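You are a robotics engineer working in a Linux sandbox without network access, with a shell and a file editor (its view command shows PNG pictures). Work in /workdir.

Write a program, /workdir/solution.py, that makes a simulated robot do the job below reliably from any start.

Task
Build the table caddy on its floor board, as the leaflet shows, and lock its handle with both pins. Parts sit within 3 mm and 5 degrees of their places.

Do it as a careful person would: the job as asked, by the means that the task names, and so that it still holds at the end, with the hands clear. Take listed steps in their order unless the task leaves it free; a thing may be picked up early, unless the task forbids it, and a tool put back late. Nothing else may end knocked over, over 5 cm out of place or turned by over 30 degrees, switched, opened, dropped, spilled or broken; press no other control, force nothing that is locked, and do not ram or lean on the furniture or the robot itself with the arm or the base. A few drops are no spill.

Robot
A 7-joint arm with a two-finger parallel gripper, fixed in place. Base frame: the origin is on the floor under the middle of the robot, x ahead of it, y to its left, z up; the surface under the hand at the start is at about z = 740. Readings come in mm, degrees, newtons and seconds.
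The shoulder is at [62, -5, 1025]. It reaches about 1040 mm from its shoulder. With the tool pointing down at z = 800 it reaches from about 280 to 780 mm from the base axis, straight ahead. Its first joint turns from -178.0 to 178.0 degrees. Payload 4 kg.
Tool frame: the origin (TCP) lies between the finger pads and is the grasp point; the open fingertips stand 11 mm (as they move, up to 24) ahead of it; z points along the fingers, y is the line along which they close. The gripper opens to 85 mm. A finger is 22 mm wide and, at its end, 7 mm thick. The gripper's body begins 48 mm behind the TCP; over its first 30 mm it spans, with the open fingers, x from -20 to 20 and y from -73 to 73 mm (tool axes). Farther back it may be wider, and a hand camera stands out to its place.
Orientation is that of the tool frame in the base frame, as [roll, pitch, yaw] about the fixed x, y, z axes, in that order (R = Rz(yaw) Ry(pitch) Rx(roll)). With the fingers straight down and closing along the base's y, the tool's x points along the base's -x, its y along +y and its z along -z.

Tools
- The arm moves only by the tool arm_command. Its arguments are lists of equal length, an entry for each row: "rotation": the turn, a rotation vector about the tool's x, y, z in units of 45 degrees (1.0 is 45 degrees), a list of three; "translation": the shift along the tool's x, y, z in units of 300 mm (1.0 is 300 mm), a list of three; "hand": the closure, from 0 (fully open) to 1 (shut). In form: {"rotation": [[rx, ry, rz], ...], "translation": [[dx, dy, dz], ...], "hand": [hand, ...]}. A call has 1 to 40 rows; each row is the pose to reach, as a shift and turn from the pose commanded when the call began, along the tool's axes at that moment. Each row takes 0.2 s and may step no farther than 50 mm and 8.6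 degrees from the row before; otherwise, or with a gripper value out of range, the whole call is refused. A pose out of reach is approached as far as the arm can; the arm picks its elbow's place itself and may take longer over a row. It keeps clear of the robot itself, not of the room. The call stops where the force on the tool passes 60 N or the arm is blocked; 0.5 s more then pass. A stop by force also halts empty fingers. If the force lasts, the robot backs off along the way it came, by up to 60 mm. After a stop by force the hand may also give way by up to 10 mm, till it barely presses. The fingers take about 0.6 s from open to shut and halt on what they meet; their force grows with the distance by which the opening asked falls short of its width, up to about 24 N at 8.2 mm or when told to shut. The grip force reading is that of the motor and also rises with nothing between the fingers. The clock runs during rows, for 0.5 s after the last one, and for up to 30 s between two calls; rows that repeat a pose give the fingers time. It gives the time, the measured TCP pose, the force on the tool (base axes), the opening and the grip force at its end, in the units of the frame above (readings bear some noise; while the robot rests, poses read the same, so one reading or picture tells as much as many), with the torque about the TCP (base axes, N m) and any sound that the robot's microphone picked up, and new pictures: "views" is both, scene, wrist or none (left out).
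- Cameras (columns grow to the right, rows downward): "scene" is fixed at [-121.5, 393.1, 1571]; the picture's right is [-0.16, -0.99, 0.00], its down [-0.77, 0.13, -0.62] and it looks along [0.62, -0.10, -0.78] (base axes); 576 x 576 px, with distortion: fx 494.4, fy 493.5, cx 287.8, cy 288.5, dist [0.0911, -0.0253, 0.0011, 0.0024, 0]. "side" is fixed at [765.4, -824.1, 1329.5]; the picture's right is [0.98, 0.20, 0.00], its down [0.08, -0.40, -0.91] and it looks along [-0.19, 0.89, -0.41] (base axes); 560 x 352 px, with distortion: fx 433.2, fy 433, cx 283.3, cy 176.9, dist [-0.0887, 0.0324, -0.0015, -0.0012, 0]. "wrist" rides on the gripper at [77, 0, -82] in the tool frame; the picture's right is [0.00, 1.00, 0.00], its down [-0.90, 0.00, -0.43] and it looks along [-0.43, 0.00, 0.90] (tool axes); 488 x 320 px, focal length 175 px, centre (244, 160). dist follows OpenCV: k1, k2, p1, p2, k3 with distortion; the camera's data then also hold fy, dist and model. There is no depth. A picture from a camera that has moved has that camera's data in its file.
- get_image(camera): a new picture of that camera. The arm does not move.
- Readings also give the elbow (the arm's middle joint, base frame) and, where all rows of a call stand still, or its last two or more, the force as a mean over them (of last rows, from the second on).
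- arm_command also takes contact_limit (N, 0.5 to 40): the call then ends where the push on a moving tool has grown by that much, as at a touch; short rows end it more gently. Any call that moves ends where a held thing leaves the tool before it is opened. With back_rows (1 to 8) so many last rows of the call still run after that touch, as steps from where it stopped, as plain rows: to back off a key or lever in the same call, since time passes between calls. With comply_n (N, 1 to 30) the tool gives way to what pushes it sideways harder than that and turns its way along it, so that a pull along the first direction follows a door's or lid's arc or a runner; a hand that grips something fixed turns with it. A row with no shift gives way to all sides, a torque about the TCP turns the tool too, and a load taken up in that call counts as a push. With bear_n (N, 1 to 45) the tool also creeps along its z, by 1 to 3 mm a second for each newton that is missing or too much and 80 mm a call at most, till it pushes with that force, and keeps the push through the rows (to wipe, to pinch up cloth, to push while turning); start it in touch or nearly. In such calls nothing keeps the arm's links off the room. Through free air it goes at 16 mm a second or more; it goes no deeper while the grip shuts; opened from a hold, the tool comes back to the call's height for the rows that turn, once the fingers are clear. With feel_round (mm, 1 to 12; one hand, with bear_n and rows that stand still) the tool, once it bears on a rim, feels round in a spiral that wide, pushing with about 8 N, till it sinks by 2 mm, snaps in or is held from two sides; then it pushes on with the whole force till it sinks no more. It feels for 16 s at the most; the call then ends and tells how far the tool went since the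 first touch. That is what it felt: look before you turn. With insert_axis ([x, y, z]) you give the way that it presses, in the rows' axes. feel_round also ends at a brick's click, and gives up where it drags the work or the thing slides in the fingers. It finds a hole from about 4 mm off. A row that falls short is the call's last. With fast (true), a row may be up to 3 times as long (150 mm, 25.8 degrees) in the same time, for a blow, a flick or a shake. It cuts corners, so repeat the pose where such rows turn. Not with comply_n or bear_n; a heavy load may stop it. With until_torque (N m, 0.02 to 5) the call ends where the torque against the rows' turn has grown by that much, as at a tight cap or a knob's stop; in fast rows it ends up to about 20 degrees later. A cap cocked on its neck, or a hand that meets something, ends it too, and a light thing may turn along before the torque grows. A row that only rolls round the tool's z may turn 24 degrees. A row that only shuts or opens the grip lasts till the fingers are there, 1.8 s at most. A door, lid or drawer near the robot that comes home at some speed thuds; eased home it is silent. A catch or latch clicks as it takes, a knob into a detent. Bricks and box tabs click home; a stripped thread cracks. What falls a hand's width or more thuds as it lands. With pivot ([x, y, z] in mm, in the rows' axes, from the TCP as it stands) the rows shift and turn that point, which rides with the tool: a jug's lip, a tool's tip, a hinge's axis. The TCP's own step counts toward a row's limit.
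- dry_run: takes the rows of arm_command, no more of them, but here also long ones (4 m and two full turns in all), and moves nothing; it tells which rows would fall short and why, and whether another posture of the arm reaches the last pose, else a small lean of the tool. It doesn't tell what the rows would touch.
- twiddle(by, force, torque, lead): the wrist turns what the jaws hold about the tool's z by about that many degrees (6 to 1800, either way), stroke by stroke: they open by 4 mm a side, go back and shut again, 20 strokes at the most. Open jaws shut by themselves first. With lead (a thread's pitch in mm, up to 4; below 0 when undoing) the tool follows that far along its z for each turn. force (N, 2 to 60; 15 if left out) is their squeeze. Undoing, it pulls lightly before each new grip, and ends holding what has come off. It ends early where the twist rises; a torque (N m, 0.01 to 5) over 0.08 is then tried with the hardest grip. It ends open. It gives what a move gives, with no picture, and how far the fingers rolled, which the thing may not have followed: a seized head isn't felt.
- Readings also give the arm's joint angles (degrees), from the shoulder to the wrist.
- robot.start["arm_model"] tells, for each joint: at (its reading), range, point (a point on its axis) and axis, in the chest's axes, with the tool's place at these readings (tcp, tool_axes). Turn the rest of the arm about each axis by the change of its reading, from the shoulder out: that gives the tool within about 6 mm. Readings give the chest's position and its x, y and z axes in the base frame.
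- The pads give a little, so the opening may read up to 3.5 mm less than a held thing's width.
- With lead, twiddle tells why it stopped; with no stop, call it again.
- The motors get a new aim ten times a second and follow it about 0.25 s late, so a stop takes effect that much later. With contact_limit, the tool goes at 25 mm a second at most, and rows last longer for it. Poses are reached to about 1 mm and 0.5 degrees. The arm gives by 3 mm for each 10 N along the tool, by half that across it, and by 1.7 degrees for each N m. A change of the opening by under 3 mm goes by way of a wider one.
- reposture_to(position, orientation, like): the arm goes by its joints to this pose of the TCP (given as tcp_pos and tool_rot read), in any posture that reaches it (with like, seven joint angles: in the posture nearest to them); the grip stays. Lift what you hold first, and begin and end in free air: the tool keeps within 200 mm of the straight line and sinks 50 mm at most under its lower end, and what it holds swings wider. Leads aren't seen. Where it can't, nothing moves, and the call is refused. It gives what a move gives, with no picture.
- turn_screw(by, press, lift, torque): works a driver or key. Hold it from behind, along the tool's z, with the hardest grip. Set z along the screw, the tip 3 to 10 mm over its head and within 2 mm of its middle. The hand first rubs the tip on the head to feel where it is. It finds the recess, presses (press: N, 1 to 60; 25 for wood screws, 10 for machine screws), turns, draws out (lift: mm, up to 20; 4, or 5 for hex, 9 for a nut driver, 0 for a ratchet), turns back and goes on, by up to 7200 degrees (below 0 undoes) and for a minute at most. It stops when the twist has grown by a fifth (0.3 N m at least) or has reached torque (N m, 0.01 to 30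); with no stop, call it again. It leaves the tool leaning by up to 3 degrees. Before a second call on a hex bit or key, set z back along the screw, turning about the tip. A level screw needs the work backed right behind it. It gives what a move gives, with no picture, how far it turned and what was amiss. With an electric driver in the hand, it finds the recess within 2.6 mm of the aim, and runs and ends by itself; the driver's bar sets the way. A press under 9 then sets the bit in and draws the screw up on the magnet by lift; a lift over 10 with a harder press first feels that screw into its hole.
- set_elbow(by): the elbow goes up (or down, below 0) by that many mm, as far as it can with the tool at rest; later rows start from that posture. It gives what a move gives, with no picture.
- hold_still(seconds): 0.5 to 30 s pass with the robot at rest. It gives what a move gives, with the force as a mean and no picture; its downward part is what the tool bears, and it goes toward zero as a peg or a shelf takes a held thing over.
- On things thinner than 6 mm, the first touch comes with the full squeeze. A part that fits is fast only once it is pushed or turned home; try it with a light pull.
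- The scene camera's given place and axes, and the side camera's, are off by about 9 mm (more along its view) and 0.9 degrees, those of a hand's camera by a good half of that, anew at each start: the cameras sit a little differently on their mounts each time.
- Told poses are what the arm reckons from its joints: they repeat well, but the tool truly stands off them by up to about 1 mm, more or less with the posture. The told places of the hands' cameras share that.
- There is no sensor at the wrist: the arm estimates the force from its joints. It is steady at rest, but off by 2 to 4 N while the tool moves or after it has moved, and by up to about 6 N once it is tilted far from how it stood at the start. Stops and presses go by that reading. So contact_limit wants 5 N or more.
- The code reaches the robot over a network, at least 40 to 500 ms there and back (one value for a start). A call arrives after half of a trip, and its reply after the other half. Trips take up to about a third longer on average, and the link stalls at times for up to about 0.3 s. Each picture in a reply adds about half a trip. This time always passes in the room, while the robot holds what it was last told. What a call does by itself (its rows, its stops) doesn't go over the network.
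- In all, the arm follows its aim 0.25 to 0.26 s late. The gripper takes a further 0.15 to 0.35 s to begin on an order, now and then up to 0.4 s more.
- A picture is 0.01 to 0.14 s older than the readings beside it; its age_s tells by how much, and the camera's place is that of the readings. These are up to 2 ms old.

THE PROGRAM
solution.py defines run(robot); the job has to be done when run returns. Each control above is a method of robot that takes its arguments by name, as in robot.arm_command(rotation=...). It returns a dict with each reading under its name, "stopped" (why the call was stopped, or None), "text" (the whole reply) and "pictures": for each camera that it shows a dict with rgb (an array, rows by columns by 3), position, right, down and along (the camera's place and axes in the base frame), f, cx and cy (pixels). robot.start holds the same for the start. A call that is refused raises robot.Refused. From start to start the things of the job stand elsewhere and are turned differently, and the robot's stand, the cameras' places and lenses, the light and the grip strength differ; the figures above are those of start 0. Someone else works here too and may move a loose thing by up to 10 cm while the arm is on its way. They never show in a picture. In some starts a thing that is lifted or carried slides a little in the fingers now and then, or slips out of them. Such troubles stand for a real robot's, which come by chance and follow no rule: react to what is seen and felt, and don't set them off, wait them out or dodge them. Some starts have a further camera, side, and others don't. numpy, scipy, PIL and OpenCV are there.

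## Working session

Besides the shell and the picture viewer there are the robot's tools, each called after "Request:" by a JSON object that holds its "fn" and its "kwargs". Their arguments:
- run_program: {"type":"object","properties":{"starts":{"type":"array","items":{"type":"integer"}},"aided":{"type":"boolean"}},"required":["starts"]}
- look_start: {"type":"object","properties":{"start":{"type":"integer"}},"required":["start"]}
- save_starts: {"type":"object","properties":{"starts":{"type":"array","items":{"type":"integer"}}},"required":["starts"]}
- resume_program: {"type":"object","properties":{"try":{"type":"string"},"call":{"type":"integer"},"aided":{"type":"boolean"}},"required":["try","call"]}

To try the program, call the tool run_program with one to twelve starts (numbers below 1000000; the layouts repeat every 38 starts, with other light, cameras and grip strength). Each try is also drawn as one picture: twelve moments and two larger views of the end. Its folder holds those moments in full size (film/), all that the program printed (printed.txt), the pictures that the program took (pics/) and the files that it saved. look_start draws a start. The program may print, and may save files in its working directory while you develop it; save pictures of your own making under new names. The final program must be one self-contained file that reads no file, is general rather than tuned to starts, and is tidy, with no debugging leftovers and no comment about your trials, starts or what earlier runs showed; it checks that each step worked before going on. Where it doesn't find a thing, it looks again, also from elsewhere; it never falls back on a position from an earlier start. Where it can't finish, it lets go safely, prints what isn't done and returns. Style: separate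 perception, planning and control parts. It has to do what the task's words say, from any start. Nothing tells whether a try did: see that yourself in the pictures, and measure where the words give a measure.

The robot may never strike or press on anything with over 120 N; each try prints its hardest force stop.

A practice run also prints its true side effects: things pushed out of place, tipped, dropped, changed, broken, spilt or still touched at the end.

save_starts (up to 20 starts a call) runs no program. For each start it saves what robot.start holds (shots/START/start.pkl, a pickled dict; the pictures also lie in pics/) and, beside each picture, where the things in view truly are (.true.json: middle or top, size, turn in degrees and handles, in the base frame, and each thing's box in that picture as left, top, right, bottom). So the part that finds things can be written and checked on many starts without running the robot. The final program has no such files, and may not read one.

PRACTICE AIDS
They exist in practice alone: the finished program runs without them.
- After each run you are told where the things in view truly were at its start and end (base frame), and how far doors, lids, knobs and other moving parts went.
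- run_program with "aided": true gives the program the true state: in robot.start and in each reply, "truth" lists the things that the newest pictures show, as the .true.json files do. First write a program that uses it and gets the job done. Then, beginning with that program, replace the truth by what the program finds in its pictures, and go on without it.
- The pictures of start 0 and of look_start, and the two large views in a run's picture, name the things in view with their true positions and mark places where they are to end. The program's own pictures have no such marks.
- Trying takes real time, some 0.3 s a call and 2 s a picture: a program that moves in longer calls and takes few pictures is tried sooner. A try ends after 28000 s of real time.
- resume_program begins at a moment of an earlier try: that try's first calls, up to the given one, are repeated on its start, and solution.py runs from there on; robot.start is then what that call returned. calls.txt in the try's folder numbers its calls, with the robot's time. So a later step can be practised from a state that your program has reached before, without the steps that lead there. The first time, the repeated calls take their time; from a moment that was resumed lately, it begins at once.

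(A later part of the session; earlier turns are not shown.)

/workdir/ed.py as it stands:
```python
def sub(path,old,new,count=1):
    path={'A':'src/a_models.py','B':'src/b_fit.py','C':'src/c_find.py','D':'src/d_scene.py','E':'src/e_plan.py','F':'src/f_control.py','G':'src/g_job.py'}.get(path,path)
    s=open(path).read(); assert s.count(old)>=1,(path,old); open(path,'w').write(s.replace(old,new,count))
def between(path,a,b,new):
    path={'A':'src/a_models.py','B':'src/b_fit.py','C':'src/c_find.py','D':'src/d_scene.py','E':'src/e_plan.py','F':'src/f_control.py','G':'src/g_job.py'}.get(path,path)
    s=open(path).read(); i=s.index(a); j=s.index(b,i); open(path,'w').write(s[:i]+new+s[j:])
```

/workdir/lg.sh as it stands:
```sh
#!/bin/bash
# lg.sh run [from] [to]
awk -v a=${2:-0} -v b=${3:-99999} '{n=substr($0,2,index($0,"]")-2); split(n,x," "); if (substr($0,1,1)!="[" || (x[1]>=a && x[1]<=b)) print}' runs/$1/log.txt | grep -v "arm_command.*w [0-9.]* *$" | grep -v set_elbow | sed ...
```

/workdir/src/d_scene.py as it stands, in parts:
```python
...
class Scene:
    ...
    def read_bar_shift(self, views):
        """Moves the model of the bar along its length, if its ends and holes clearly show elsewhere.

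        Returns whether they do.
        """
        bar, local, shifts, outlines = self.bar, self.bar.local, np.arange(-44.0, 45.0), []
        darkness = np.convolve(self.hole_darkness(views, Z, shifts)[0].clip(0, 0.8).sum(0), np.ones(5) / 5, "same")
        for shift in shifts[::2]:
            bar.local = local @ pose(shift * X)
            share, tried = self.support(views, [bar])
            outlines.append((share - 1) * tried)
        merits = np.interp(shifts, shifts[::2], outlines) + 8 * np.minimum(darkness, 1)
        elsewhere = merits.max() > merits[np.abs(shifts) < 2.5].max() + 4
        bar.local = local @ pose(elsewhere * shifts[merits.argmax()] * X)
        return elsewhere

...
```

```bash
cd /workdir && python - <<'E'
from ed import *
sub('D','outlines.append((share - 1) * tried)','outlines.append((share - 0.75) * tried)')
E
./lg.sh 021_start261 205 275 | cut -c1-150 | head -40; echo; ./lg.sh 021_start261 385 580 | grep -v "follow_up \(floor\|end kit\|rail kit\)" | cut -c1-150 | head -60
```

```text
[209 363] follow_up divider True moved [0.38 0.17 -0.11 0.14 0.01 0.01] wr0.98/90 sc0.96/28 
[209 363] TAKE handle bar w16 tip[38. 0. -7.] tilt0
[214 374] follow_up handle bar True moved [-0.39 0.53 -0.79 0.62 -0.13 -0.05] wr1.00/123 sc0.95/66 
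[221 387] taken w 16.1 [27.9 47.1 -20.4 90.8 21.2 45.6 72. ]
[222 393] ENTER [-92. 0. 145. 0. 0. 180.] w16 tip[38. 0. -7.] tilt0
[225 395] hold handle bar True 0.0 slid [-0.35 -0.27 -0.04 -0.06 -0.15 0.12] wr1.00/81 sc1.00/47 
[225 395] follow_up floor board False moved [0. 0. 0. 0. 0. 0.] wr0.00/0 sc0.00/0 
[225 395] TROUBLE the floor board is not where it was
[225 395] SEEK floor board [559.85 458.26 747.74]
[235 408] follow_up floor board True moved [-0.19 0.3 -0.23 -0. 0.02 0.05] wr0.43/51 sc0.97/78 wr1.00/36 
[236 414] ENTER [-92. 0. 145. 0. 0. 180.] w16 tip[38. 0. -7.] tilt0
[239 415] hold handle bar True 9.9 slid [1.69 -0.16 2.92 -0.07 -6.58 0.06] wr1.00/82 sc1.00/45 
[239 415] follow_up floor board False moved [0. 0. 0. 0. 0. 0.] wr0.00/0 sc0.00/0 
[239 415] TROUBLE the floor board is not where it was
[239 415] SEEK floor board [559.68 457.95 747.51]
[249 428] follow_up floor board True moved [0.2 -0.01 -0.01 -0.01 0.01 0. ] wr0.51/51 sc0.97/78 wr1.00/38 
[250 435] ENTER [-92. 0. 145. 0. 0. 180.] w16 tip[37. 0. -4.] tilt7
[253 436] hold handle bar True 9.9 slid [3.62 -0.06 6.74 -0.03 -12.71 0. ] wr0.97/80 sc1.00/37 
[253 436] follow_up floor board True moved [0.34 0.35 -0.22 -0.01 -0. 0.1 ] wr1.00/18 sc0.00/0 
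[257 440] hold handle bar True 0.0 slid [3.64 -0.15 6.74 -0.03 -12.75 -0.04] wr0.98/81 sc1.00/31 
[257 440] follow_up floor board True moved [0.52 -0.1 -0.21 0.02 -0.01 -0.09] wr1.00/20 sc0.00/0 
[261 444] hold handle bar True 0.0 slid [3.37 -0.22 6.23 -0.03 -13.16 -0. ] wr1.00/81 sc0.97/31 
[261 444] follow_up floor board True moved [-0.16 -0.09 -0.25 0.01 0. -0.01] wr0.95/21 sc0.00/0 
[269 454] follow_up floor board True moved [0.2 0. 0.27 0.02 -0.01 -0.06] wr0.96/23 sc0.00/0 
[274 459] follow_up floor board True moved [-0.02 0.04 0.36 0.03 0. -0. ] wr0.85/20 sc0.00/0 

[388 610] follow_up handle bar True moved [0.36 -0.01 -0.31 0.21 0.19 -0.04] barx 0.0 sc0.99/72 wr0.97/90 si0.96/53 
[388 610] TAKE pin 1 w16 tip[0. 21. 9.] tilt45
[394 622] follow_up pin 1 True moved [0.06 0.25 0.47 -0.6 -0.79 -0.14] barx 0.0 wr1.00/19 sc0.00/0 
[401 636] taken w 15.6 [37. 49.7 -9.3 88. -47.3 55.1 124.1]
[401 636] PUT handle bar [-106. 0. 8. 0. 0. 90.] w16 tip[0. 21. 9.] tilt45
[405 641] hold pin 1 True 9.9 slid [6.49 0.22 -6.55 0.02 0.37 0.02] wr0.96/23 sc0.00/0 
[405 641] TROUBLE the pin 1 has slid too far in the fingers
[410 646] hold pin 1 True 0.0 slid [6.28 0.16 -6.58 0.04 0.16 -0.02] sc0.62/17 wr0.96/23 si1.00/2 
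[410 646] TROUBLE no way to bring the pin 1 to its place
[410 646] LAY [354.42 401.84 757.85 -44.44 -5.2 12.52]
[412 672] arm_command 19 [351.6 415.9 774.3] F [-0.5 -2. -0.2] w 15.6  13 touch
[417 677] follow_up pin 1 True moved [-1.01 0.99 -16.52 0.96 1.75 2.92] barx 0.2 wr0.73/21 sc0.86/22 
[417 677] TROUBLE the pin 1 has shifted
[422 682] follow_up pin 1 False moved [0. 0. 0. 0. 0. 0.] barx 0.3 sc0.86/22 wr0.65/11 si0.30/13 
[422 682] SEEK pin 1 [355.98 393.8 755.38]
[432 694] follow_up pin 1 True moved [0.03 11.01 0.65 -5.35 -0.17 3.06] barx 0.3 wr0.84/10 sc0.88/22 wr0.93/14 
[432 694] EXAMINE [353.47 402.11 748. ]
[445 713] find pin 1 True [355.02 398.78 744.15 11.8 -121.44 -121.46] 0.89 
[445 713] TAKE pin 1 w16 tip[0. 2. 12.] tilt30
[451 734] follow_up pin 1 True moved [-0.82 0.02 -0.24 -0. -0.49 0. ] barx 0.3 wr0.79/45 sc0.80/25 
[458 746] taken w 16.1 [72.2 61.6 16. 62.1 4.4 81.4 -142.4]
[458 746] PUT handle bar [106. 0. 8. -0. -0. -90.] w16 tip[0. 2. 12.] tilt60
[462 755] hold pin 1 True 9.9 slid [3.36 -0.03 1.68 0. 0.72 -0.03] wr0.96/49 sc1.00/5 
[462 755] follow_up handle bar True moved [0.22 0.06 -0.71 0.19 0.08 0.03] barx 0.5 wr1.00/37 sc1.00/68 
[466 759] hold pin 1 True 0.0 slid [3.28 -0. 1.69 0.04 0.45 -0.09] wr0.94/49 sc1.00/5 
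[466 759] follow_up handle bar True moved [-0.16 -0.19 0.1 -0.12 0.04 -0.04] barx 0.6 wr1.00/37 sc1.00/70 
[470 764] hold pin 1 True 0.0 slid [3.28 -0. 1.69 0.04 0.45 -0.09] wr0.91/49 sc1.00/4 
[470 764] follow_up handle bar True moved [-0.12 0.18 0.26 -0.09 -0.01 0.14] barx 0.6 wr0.77/23 sc1.00/69 
[477 776] pushed: short -0.9 off [-0.44 -0.77 -0.87 -0.69 0.17 0.1 ] [6.8 67.7 -7.3 41.5 -50.7 93.3 -66.2]
[482 781] follow_up pin 1 True moved [-0.11 -2.14 -0.29 0.73 -0.61 0.3 ] barx 1.9 wr0.97/33 sc0.94/16 
[482 781] TAKE pin 2 w16 tip[0. 16. 7.] tilt30
[489 797] follow_up pin 2 True moved [0.35 -0.15 0.29 0.56 -0.16 0.25] barx 1.9 wr0.88/17 sc1.00/5 
[496 811] taken w 16.1 [43.2 54.5 -11.1 65.8 -24.4 59.9 97.8]
[496 811] PUT handle bar [-106. 0. 8. 0. 0. 90.] w16 tip[0. 16. 7.] tilt30
[500 816] hold pin 2 True 0.0 slid [0.01 -0.32 -0.07 0.11 0.38 0.09] wr1.00/17 sc0.85/10 
[500 816] follow_up handle bar True moved [0.61 -0.13 0.86 -0.01 -0.07 -0.12] barx 1.9 wr0.96/27 sc0.97/76 
[504 820] hold pin 2 True 0.0 slid [0.01 -0.32 -0.07 0.11 0.38 0.09] wr0.94/17 sc0.95/10 
[504 820] follow_up handle bar True moved [-0.42 0.24 0.1 0.18 -0.01 0.08] barx 1.9 wr1.00/27 sc0.96/73 
[511 831] pushed: short -0.4 off [0.4 0.22 -0.37 -0.12 -0.26 0.3 ] [37.9 58.1 -6. 39.8 -23.9 75.5 81.2]
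[516 837] follow_up pin 2 False moved [0. 0. 0. 0. 0. 0.] barx 1.9 wr0.88/16 sc0.00/0 
[516 837] TROUBLE the pin 2 is not where it was
[516 837] SEEK pin 2 [507.61 560.5 912.66]
[526 848] follow_up pin 2 True moved [0.4 -0.02 -0.13 0.44 1.08 -0.19] barx 2.2 wr0.92/13 sc1.00/9 wr0.00/0 
[526 848] INSPECT
[536 862] follow_up end board 1 True moved [-0.09 -0.09 -0.12 -0.02 -0. 0.11] barx 2.2 sc0.90/61 wr0.91/35 si0.97/47 
[536 862] follow_up end board 2 True moved [0.02 -0.02 0. 0.01 -0. -0.01] barx 2.2 sc0.90/42 wr0.86/37 si0.89/49 
[536 862] {'end board 1': [-95.0, -0.1, 0.0, -0.4, 0.3, -90.0], 'end board 2': [95.1, -0.1, -0.0, 0.0, 0.0, -90.0], 'side rail 1': [0.3, 41.9, 42.1, -
[536 862] TAKE handle bar w16 tip[35. 0. -10.] tilt15
[541 874] follow_up handle bar True moved [0.15 0.41 -0.63 -0.39 -0.02 0.02] barx 2.1 wr1.00/107 sc1.00/38 
[547 884] taken w 16.1 [32.8 55.4 -0.3 43.8 -14.7 79.4 86.4]
[550 886] hold handle bar True 0.0 slid [0.03 -0.04 -0.03 -0. -0.06 -0. ] wr0.99/75 sc1.00/21 
[564 907] follow_up handle bar True moved [-0.14 -0.54 -0.3 -0.2 0.01 -0. ] barx 0.3 wr1.00/105 sc1.00/40 
[569 912] follow_up handle bar True moved [0.02 -0.26 0.4 0.78 0.07 0. ] barx 0.3 sc0.99/67 wr1.00/86 si0.98/52 
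[569 912] INSPECT
[579 924] follow_up end board 1 True moved [0.13 -0.11 -0.18 -0.04 0.02 0.1 ] barx 0.1 sc0.84/60 wr0.91/34 si0.97/47 
[579 924] follow_up end board 2 True moved [0.02 -0. -0.01 0. 0. 0. ] barx 0.1 sc0.93/42 wr0.90/37 si0.97/49 
[579 924] {'end board 1': [-95.1, 0.1, 0.0, -0.0, -0.0, -89.9], 'end board 2': [95.0, -0.1, -0.0, 0.1, -0.0, -89.9], 'side rail 1': [-0.1, 41.8, 42.1,
[579 924] cpu 112.36683527199999
```

```bash
cd /workdir && ./lg.sh 021_start251 262 400 | cut -c1-150 | head -64
```

```text
[264 517] follow_up handle bar True moved [2.22 1.25 3.21 0.16 -3.68 1.52] barx -93.7 wr0.48/79 sc0.91/70 
[270 530] taken w 16.1 [47.5 28. -0.7 93.8 3.1 55.6 -34.6]
[270 530] ENTER [0. 0. 145. 0. 0. 0.] w16 tip[56. 0. -10.] tilt0
[273 531] hold handle bar True 0.0 slid [-0.96 -0.22 2.95 -0.09 -2.89 -0.28] wr0.93/47 sc0.95/54 
[273 531] follow_up floor board True moved [0.24 -0.09 0.49 -0. -0.06 -0. ] wr0.50/8 sc0.99/72 
[277 538] hold handle bar True 0.0 slid [-1.31 -0.47 5.09 -0.04 -2.74 -0.35] wr0.94/51 sc0.82/51 
[277 538] follow_up floor board True moved [0.77 0.25 0.46 0.02 0.1 -0.03] wr0.74/9 sc0.92/75 
[281 542] hold handle bar True 0.0 slid [-1.46 -0.33 5.6 -0.03 -2.98 -0.36] wr0.96/51 sc0.86/50 
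[281 542] follow_up floor board True moved [0.19 0.18 0.08 -0.05 0.08 -0.1 ] wr0.67/9 sc0.94/75 
[289 554] follow_up floor board False moved [0. 0. 0. 0. 0. 0.] wr0.20/34 sc0.55/75 
[289 554] follow_up floor board False moved [0. 0. 0. 0. 0. 0.] wr0.47/34 sc0.95/75 
[293 560] hold handle bar True 0.0 slid [-1.4 -0.49 5.4 -0.04 -2.91 -0.19] wr0.83/52 sc0.91/51 
[293 560] follow_up floor board True moved [-0.99 0.09 -0.22 0.01 -0.06 -0.01] wr0.81/21 sc0.97/75 
[301 571] follow_up floor board False moved [0. 0. 0. 0. 0. 0.] wr0.15/34 sc0.70/75 
[301 571] follow_up floor board False moved [0. 0. 0. 0. 0. 0.] wr0.37/34 sc0.99/75 
[305 577] hold handle bar True 0.0 slid [-1.68 -0.47 4.85 -0.05 -2.6 -0.16] wr0.96/47 sc0.92/51 
[305 577] follow_up floor board True moved [1.01 0.04 -0.41 0.05 -0.04 -0.01] wr0.00/0 sc0.97/75 
[309 582] hold handle bar True 0.0 slid [-1.57 -0.41 4.78 -0.03 -2.55 -0.24] wr0.94/50 sc0.96/50 
[309 582] follow_up floor board True moved [0.09 -0.01 0.35 -0.03 -0.01 -0.01] wr0.71/21 sc0.98/75 
[317 593] follow_up floor board False moved [0. 0. 0. 0. 0. 0.] wr0.73/34 sc0.92/75 
[317 593] follow_up floor board False moved [0. 0. 0. 0. 0. 0.] wr0.72/34 sc0.95/75 
[321 599] hold handle bar True 0.0 slid [-1.32 -0.49 4.73 -0.05 -2.55 -0.23] wr0.96/52 sc0.94/51 
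[321 599] follow_up floor board True moved [-0.15 0.15 -0.34 0.02 0. -0.11] wr1.00/1 sc0.97/75 
[325 604] hold handle bar True 0.0 slid [-1.16 -0.17 5.01 -0.01 -2.64 -0.18] wr0.98/51 sc0.94/51 
[325 604] follow_up floor board True moved [0.31 -0.16 0.08 0.03 -0. -0.03] wr1.00/21 sc0.99/75 
[333 615] follow_up floor board True moved [0.28 0.27 0.51 0.01 0.06 -0.09] wr0.09/22 sc0.91/75 
[337 620] hold handle bar True 0.0 slid [-1.47 -0.32 4.72 0.02 -2.71 -0.21] wr0.78/51 sc0.83/50 
[337 620] follow_up floor board True moved [-4.84 -0.45 0.03 -0.02 0.03 -0.03] wr0.10/21 sc0.92/75 
[341 625] hold handle bar True 0.0 slid [-1.79 -0.17 5.23 -0.01 -2.82 -0.16] wr0.95/40 sc0.93/51 
[341 625] follow_up floor board True moved [0.22 -0.14 -0.28 -0.01 -0.05 -0.01] wr0.38/21 sc0.94/75 
[345 630] hold handle bar True 0.0 slid [-1.28 -0.29 5.17 -0.04 -2.75 -0.23] wr0.95/43 sc0.96/51 
[345 630] follow_up floor board True moved [0.53 0.12 0.37 -0.06 0.03 -0.04] wr1.00/21 sc0.96/75 
[353 641] follow_up floor board False moved [0. 0. 0. 0. 0. 0.] wr0.19/34 sc0.53/75 
[353 641] follow_up floor board False moved [0. 0. 0. 0. 0. 0.] wr0.58/34 sc0.96/75 
[357 647] hold handle bar True 0.0 slid [-1.5 -0.51 5.06 -0.01 -2.7 -0.21] wr0.85/52 sc0.94/52 
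[357 647] follow_up floor board True moved [-0.71 0.14 0.02 -0.02 -0.05 -0.03] wr0.29/21 sc0.94/75 
[365 658] follow_up floor board False moved [0. 0. 0. 0. 0. 0.] wr0.13/34 sc0.54/75 
[365 658] follow_up floor board False moved [0. 0. 0. 0. 0. 0.] wr0.10/34 sc0.98/75 
[366 663] TROUBLE the handle bar does not go into its hole
[372 672] follow_up handle bar True moved [5.24 -0.12 0.03 -0.09 -0.56 1.26] barx -91.9 wr0.98/83 sc0.92/68 
[377 677] follow_up floor board True moved [0.09 -0.35 -0. 0.02 -0.02 -0.02] barx -92.5 sc1.00/72 wr0.95/40 si1.00/52 
[377 677] follow_up end kit True moved [0.67 -0.39 -0.52 0.06 -0.03 0.1 ] barx -92.5 sc0.92/256 wr0.93/110 si0.93/71 
[377 677] TAKE handle bar w16 tip[75. 0. -7.] tilt1
[382 686] follow_up handle bar True moved [0.07 -0.07 -0.15 0.2 -0.09 -0.06] barx -92.3 wr0.97/60 sc0.95/74 
[388 698] taken w 16.1 [44.4 32.6 -1.5 86.1 1.8 61.6 -32.5]
[388 698] ENTER [0. 0. 145. 0. 0. 0.] w16 tip[75. 0. -7.] tilt0
[391 700] hold handle bar True 0.0 slid [0.83 -0.68 -0.56 -0.05 0.41 0.04] wr0.91/39 sc0.93/62 
[391 700] follow_up floor board True moved [-0.29 0.18 -0.31 0.03 0.03 0.05] wr0.64/11 sc1.00/72 
[395 706] hold handle bar True 0.0 slid [0.25 -0.22 0.27 0. -0.11 0.01] wr1.00/29 sc0.96/55 
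[395 706] follow_up floor board True moved [0.96 -0.14 0.07 0.02 0.04 -0.08] wr0.94/35 sc0.97/75 
```

```bash
cd /workdir && ./lg.sh 021_start234 380 460 | cut -c1-150 | head -40;  ./lg.sh 021_start255 285 340 | cut -c1-150 | head -24
```

```text
[381 679] follow_up pin 2 True moved [-0.31 0.72 0.07 0.29 -0.42 -0. ] barx -0.1 wr0.86/21 sc1.00/7 
[381 679] TAKE pin 1 w16 tip[0. 8. 5.] tilt0
[386 690] follow_up pin 1 True moved [0.33 -0.09 -0.34 0.17 -0.28 -0.54] barx -0.1 wr1.00/27 sc1.00/14 
[393 704] taken w 15.9 [60.8 52.6 -7.1 60.7 5.8 66.9 77.8]
[393 704] PUT handle bar [-106. 0. 8. 0. 0. 90.] w16 tip[0. 8. 5.] tilt0
[397 709] hold pin 1 True 0.0 slid [-0.83 0.43 -0.13 -0.21 -0.81 0.04] wr0.91/22 sc0.93/15 
[397 709] follow_up handle bar True moved [-0.46 0.16 -0.45 0.14 0.01 0.1 ] barx -0.1 wr1.00/34 sc0.99/92 
[401 715] hold pin 1 True 0.0 slid [-0.83 0.43 -0.13 -0.21 -0.81 0.04] wr0.41/22 sc0.93/14 
[401 715] follow_up handle bar True moved [0.06 0.18 -0.51 0.12 -0.02 0. ] barx -0.1 wr0.96/45 sc0.96/92 
[406 724] arm_command 4 [325.1 388. 959. ] F [0.1 -0.7 0.2] w 15.9  4 touch
[406 724] pushed: short 22.0 off [-0.66 1.05 21.96 -4.93 0.01 0.05] [47.9 25.6 -14.3 91.2 10.7 62.2 116.3]
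[411 730] hold pin 1 True 0.0 slid [-0.94 0.3 -1.71 0.05 -0.61 0.06] wr1.00/22 sc1.00/15 
[411 730] follow_up handle bar True moved [0.51 0.12 -0.01 0.08 0.05 -0.16] barx 0.3 wr0.94/35 sc0.97/92 
[415 735] hold pin 1 True 0.0 slid [-0.94 0.3 -1.71 0.05 -0.61 0.06] wr0.86/22 sc0.93/14 
[415 735] follow_up handle bar True moved [0.1 0.06 0.19 -0.01 0.03 0.03] barx 0.3 wr1.00/44 sc0.99/92 
[420 744] arm_command 4 [325.4 389.6 959. ] F [-0.6 -0.6 0.6] w 15.9  4 touch
[420 744] pushed: short 23.2 off [0.48 1.45 23.19 -4.81 -0.16 -0.03] [46.9 25.6 -15.6 91.4 11.1 61.7 115.8]
[425 750] hold pin 1 True 0.0 slid [-0.89 0.23 -2.06 -0.02 -0.55 0.03] wr1.00/22 sc0.87/15 
[425 750] follow_up handle bar True moved [0.92 -0.29 -0.02 0.15 0.02 -0.03] barx 1.0 wr1.00/33 sc0.98/92 
[429 755] hold pin 1 True 0.0 slid [-0.89 0.23 -2.06 -0.02 -0.55 0.03] wr0.80/22 sc0.93/14 
[429 755] follow_up handle bar True moved [0.26 0.11 -0.57 -0.12 0.04 -0. ] barx 1.1 wr1.00/44 sc0.99/92 
[434 764] arm_command 4 [325. 389.4 959.2] F [0.1 0. 1. ] w 15.9  4 touch
[434 764] pushed: short 24.2 off [0.18 3.03 24.25 -5.12 0.3 0.11] [46.7 25.9 -16.6 91.1 12.3 62.3 114.7]
[439 770] hold pin 1 True 0.0 slid [-0.96 0.23 -1.4 -0.01 -0.44 0.01] wr1.00/22 sc0.87/15 
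[439 770] follow_up handle bar True moved [-0.37 -0.33 0.35 0.06 -0.04 0.02] barx 1.1 wr0.97/35 sc0.97/92 
[443 776] hold pin 1 True 0.0 slid [-0.96 0.23 -1.4 -0.01 -0.44 0.01] wr0.82/22 sc0.93/14 
[443 776] follow_up handle bar True moved [0.35 0.37 -0.28 -0.03 0.02 0.02] barx 1.0 wr0.95/43 sc0.98/91 
[450 788] arm_command 5 [331.4 389.5 936. ] F [-0.1 -0.5 1.5] w 15.9  5 touch
[450 788] pushed: short -0.5 off [0.1 -1.31 -0.51 -0.38 0.15 0.18] [42.4 29.8 -18.9 89.8 10. 62.1 118.2]
[455 793] follow_up pin 1 True moved [-0.06 -0.32 0.5 0.74 0.68 -0.02] barx 1.3 wr0.63/27 sc1.00/10 
[455 793] INSPECT
[288 483] follow_up handle bar True moved [0.08 -0.01 0.11 0.34 0.13 0.04] barx 0.9 wr0.95/112 sc0.96/72 
[293 489] follow_up handle bar True moved [0.96 -0.67 -0.82 -0.33 0.13 0.07] barx 0.7 sc0.98/78 wr0.89/100 si0.90/46 
[293 489] TAKE pin 1 w16 tip[0. -12. 5.] tilt15
[298 498] follow_up pin 1 True moved [-0.51 -0.04 -0.25 0.16 -0.26 -0.33] barx 0.7 wr0.94/21 sc1.00/8 
[305 511] taken w 16.0 [88.4 50.9 20.3 68.1 -2.8 69.8 -116.9]
[305 511] PUT handle bar [-106. 0. 8. -0. -0. -90.] w16 tip[0. -12. 5.] tilt15
[309 518] hold pin 1 True 0.0 slid [-1.32 0.37 -0.59 -0.09 0.24 -0.05] wr0.95/20 sc0.85/13 
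[309 518] follow_up handle bar True moved [0.02 0.83 0.07 0.18 -0.02 -0.07] barx 0.7 wr1.00/43 sc0.98/78 
[313 524] hold pin 1 True 0.0 slid [-1.32 0.37 -0.59 -0.09 0.24 -0.05] wr0.78/20 sc0.85/13 
[313 524] follow_up handle bar True moved [-0.62 0.27 0.64 0.04 0.08 0.07] barx 1.1 wr1.00/34 sc0.96/77 
[318 532] arm_command 4 [408.5 568.2 959.4] F [0. 0.6 0.2] w 16.0  4 touch
[318 532] pushed: short 22.7 off [-0.56 -2.26 22.68 4.95 0.13 -0.16] [57.7 46.3 -2. 53.2 2. 70.7 -1.7]
[323 538] hold pin 1 True 0.0 slid [-0.92 0.46 -1.37 0.03 0.37 -0.03] wr1.00/20 sc0.92/12 
[323 538] follow_up handle bar True moved [-0.51 -0.11 -0.02 0.08 -0.07 -0.01] barx 2.0 wr1.00/42 sc0.97/78 
[327 543] hold pin 1 True 0.0 slid [-0.92 0.46 -1.37 0.03 0.37 -0.03] wr0.80/20 sc0.83/12 
[327 543] follow_up handle bar True moved [-0.54 0.07 0.34 -0.15 0.02 -0.04] barx 2.2 wr1.00/35 sc0.97/78 
[334 554] pushed: short -0.1 off [-0.21 -1.18 -0.1 -0.04 -0.3 0.09] [57. 43. -2.8 65. 2.4 57.3 -2. ]
[339 560] follow_up pin 1 True moved [0.11 -0.89 -0.27 0.03 0.09 -0.19] barx 3.4 wr0.95/21 sc1.00/7 
[339 560] TAKE handle bar w16 tip[-22. 0. -10.] tilt0
```

```bash
cd /workdir && ./lg.sh 021_start251 225 264 | cut -c1-150 | tail -9; python - <<'E'
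import cv2,numpy as np
r='runs/021_start251/'
ims=[cv2.resize(cv2.imread(r+f),None,fx=.62,fy=.62) for f in ('o259_up.jpg','o264_up.jpg','o273_hold.jpg','o281_up.jpg') if cv2.imread(r+f) is not None]
ims+=[ims[-1]]*(4-len(ims))
cv2.imwrite('v/a.jpg',np.vstack([np.hstack(ims[:2]),np.hstack(ims[2:])]))
E
```

```text
[231 466] follow_up floor board True moved [-0.19 0.03 0.05 -0.01 -0. -0.04] wr0.00/0 sc1.00/67 
[236 473] follow_up floor board True moved [-0.49 -0.05 0.24 0.02 0.02 0.06] wr0.00/0 sc1.00/69 
[240 478] follow_up floor board True moved [-0.12 0.58 0.16 0.01 0.01 -0.01] wr0.00/0 sc1.00/70 
[244 483] follow_up floor board True moved [0.52 0.15 0.02 -0.01 -0.01 -0.01] wr1.00/17 sc0.97/71 
[248 489] follow_up floor board True moved [0.37 0.58 -0.44 0.02 -0.01 0.09] wr1.00/18 sc0.97/72 
[252 494] follow_up floor board True moved [0.27 -0.31 0.18 0.02 0.07 -0.13] wr1.00/19 sc0.90/72 
[258 503] follow_up handle bar True moved [-4.93 -0.43 -0.85 -0.22 0.08 -3.43] barx -96.2 wr1.00/120 sc0.96/57 
[258 503] TAKE handle bar w16 tip[56. 0. -10.] tilt0
[264 517] follow_up handle bar True moved [2.22 1.25 3.21 0.16 -3.68 1.52] barx -93.7 wr0.48/79 sc0.91/70 [ WARN:0@0.012] global loadsave.cpp:275 findDecoder imread_('runs/021_start251/o259_up.jpg'): can't open/read file: check file path/integrity
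```

View /workdir/v/a.jpg

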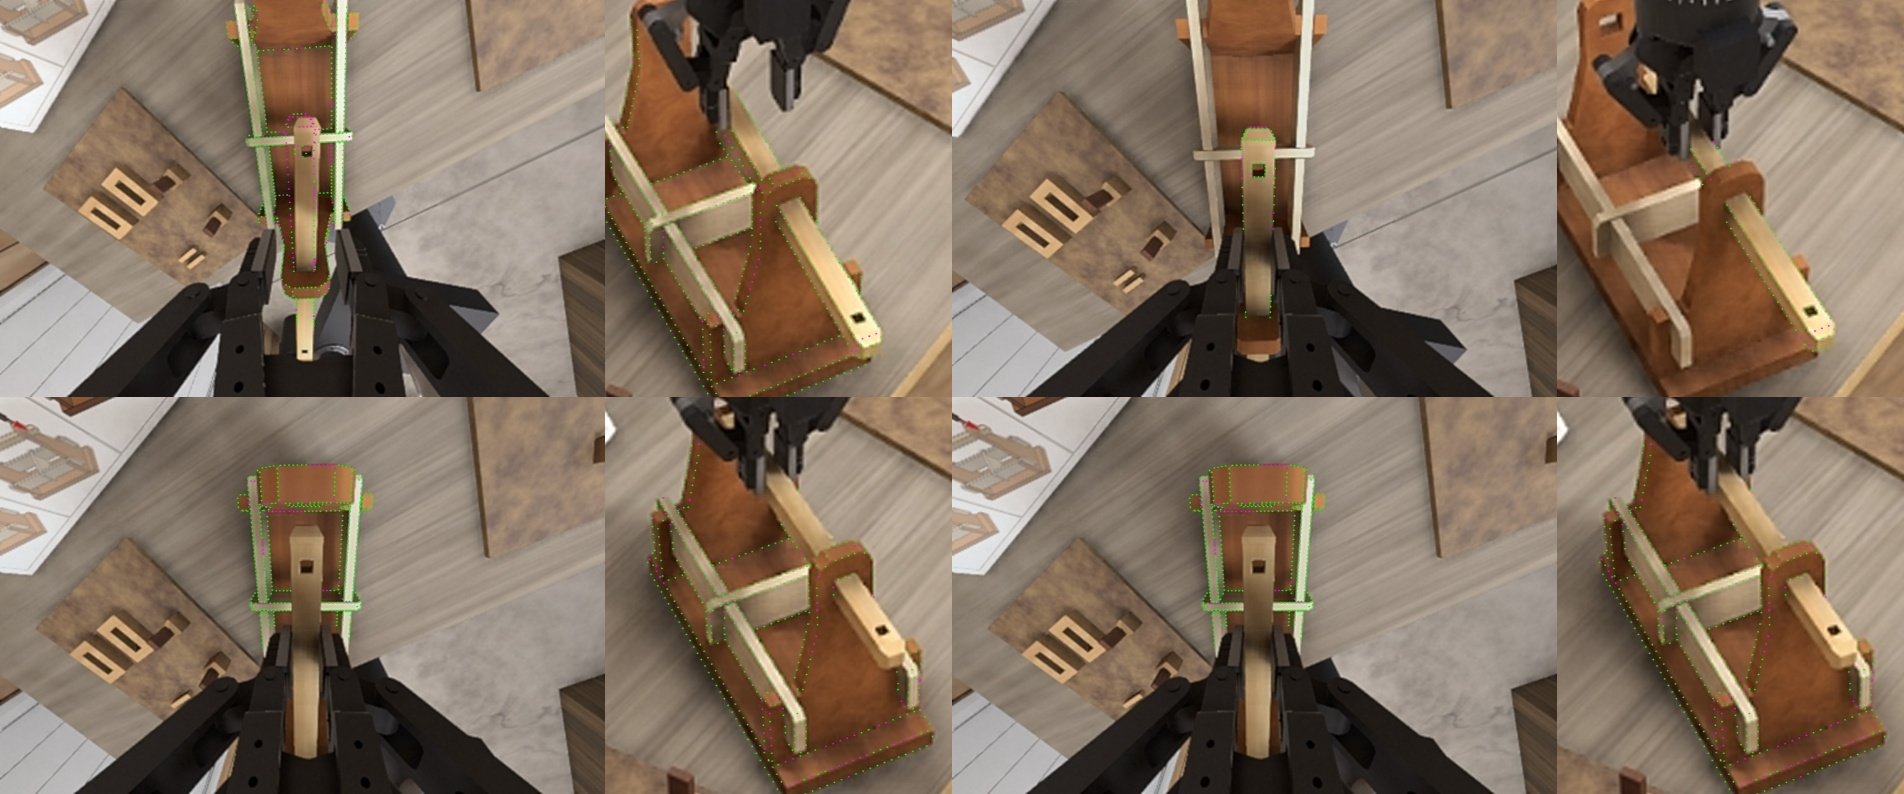

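```bash
cd /workdir && ls && wc -l src/*.py && cat build.py && cat ed.py
```

```text
build.py
dev.py
drops.py
e1.py
e10.py
e2.py
e3.py
e4.py
e5.py
e6.py
e7.py
e8.py
e9.py
ed.py
lg.sh
mkclose.py
mkprobe.py
o1.txt
o2.txt
pics
rect.py
runs
sheet.py
shots
sim.py
simdrop.py
solution.py
src
src_v1
src_v2
src_v3
src_v4
src_v5
src_v6
start0
summ.py
t1.py
t10.py
t10b.py
t11.py
t12.py
t13.py
t14.py
t15.py
t16.py
t17.py
t18.py
t19.py
t2.py
t20.py
t21.py
t22.py
t23.py
t24.py
t25.py
t26.py
t27.py
t28.py
t29.py
t3.py
t30.py
t31.py
t32.py
t33.py
t34.py
t35.py
t36.py
t37.py
t38.py
t39.py
t4.py
t40.py
t41.py
t42.py
t43.py
t44.py
t45.py
t46.py
t47.py
t48.py
t49.py
t5.py
t50.py
t51.py
t52.py
t53.py
t6.py
t7.py
t8.py
t9.py
tl.py
v
x_collect.py
x_debug.py
x_probe.py
x_survey.py
   404 src/a_models.py
   264 src/b_fit.py
   243 src/c_find.py
   434 src/d_scene.py
   437 src/e_plan.py
   422 src/f_control.py
   245 src/g_job.py
  2449 total
import glob,sys
s=''.join(open(f).read() for f in sorted(glob.glob('/workdir/src/[a-z]_*.py'))).rstrip()+'\n'
for extra in sys.argv[1:]: s+='\n\n'+open(extra).read()
open('/workdir/solution.py','w').write(s); compile(s,'solution.py','exec'); print(len(s.splitlines()),'lines')
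def sub(path,old,new,count=1):
    path={'A':'src/a_models.py','B':'src/b_fit.py','C':'src/c_find.py','D':'src/d_scene.py','E':'src/e_plan.py','F':'src/f_control.py','G':'src/g_job.py'}.get(path,path)
    s=open(path).read(); assert s.count(old)>=1,(path,old); open(path,'w').write(s.replace(old,new,count))
def between(path,a,b,new):
    path={'A':'src/a_models.py','B':'src/b_fit.py','C':'src/c_find.py','D':'src/d_scene.py','E':'src/e_plan.py','F':'src/f_control.py','G':'src/g_job.py'}.get(path,path)
    s=open(path).read(); i=s.index(a); j=s.index(b,i); open(path,'w').write(s[:i]+new+s[j:])
```

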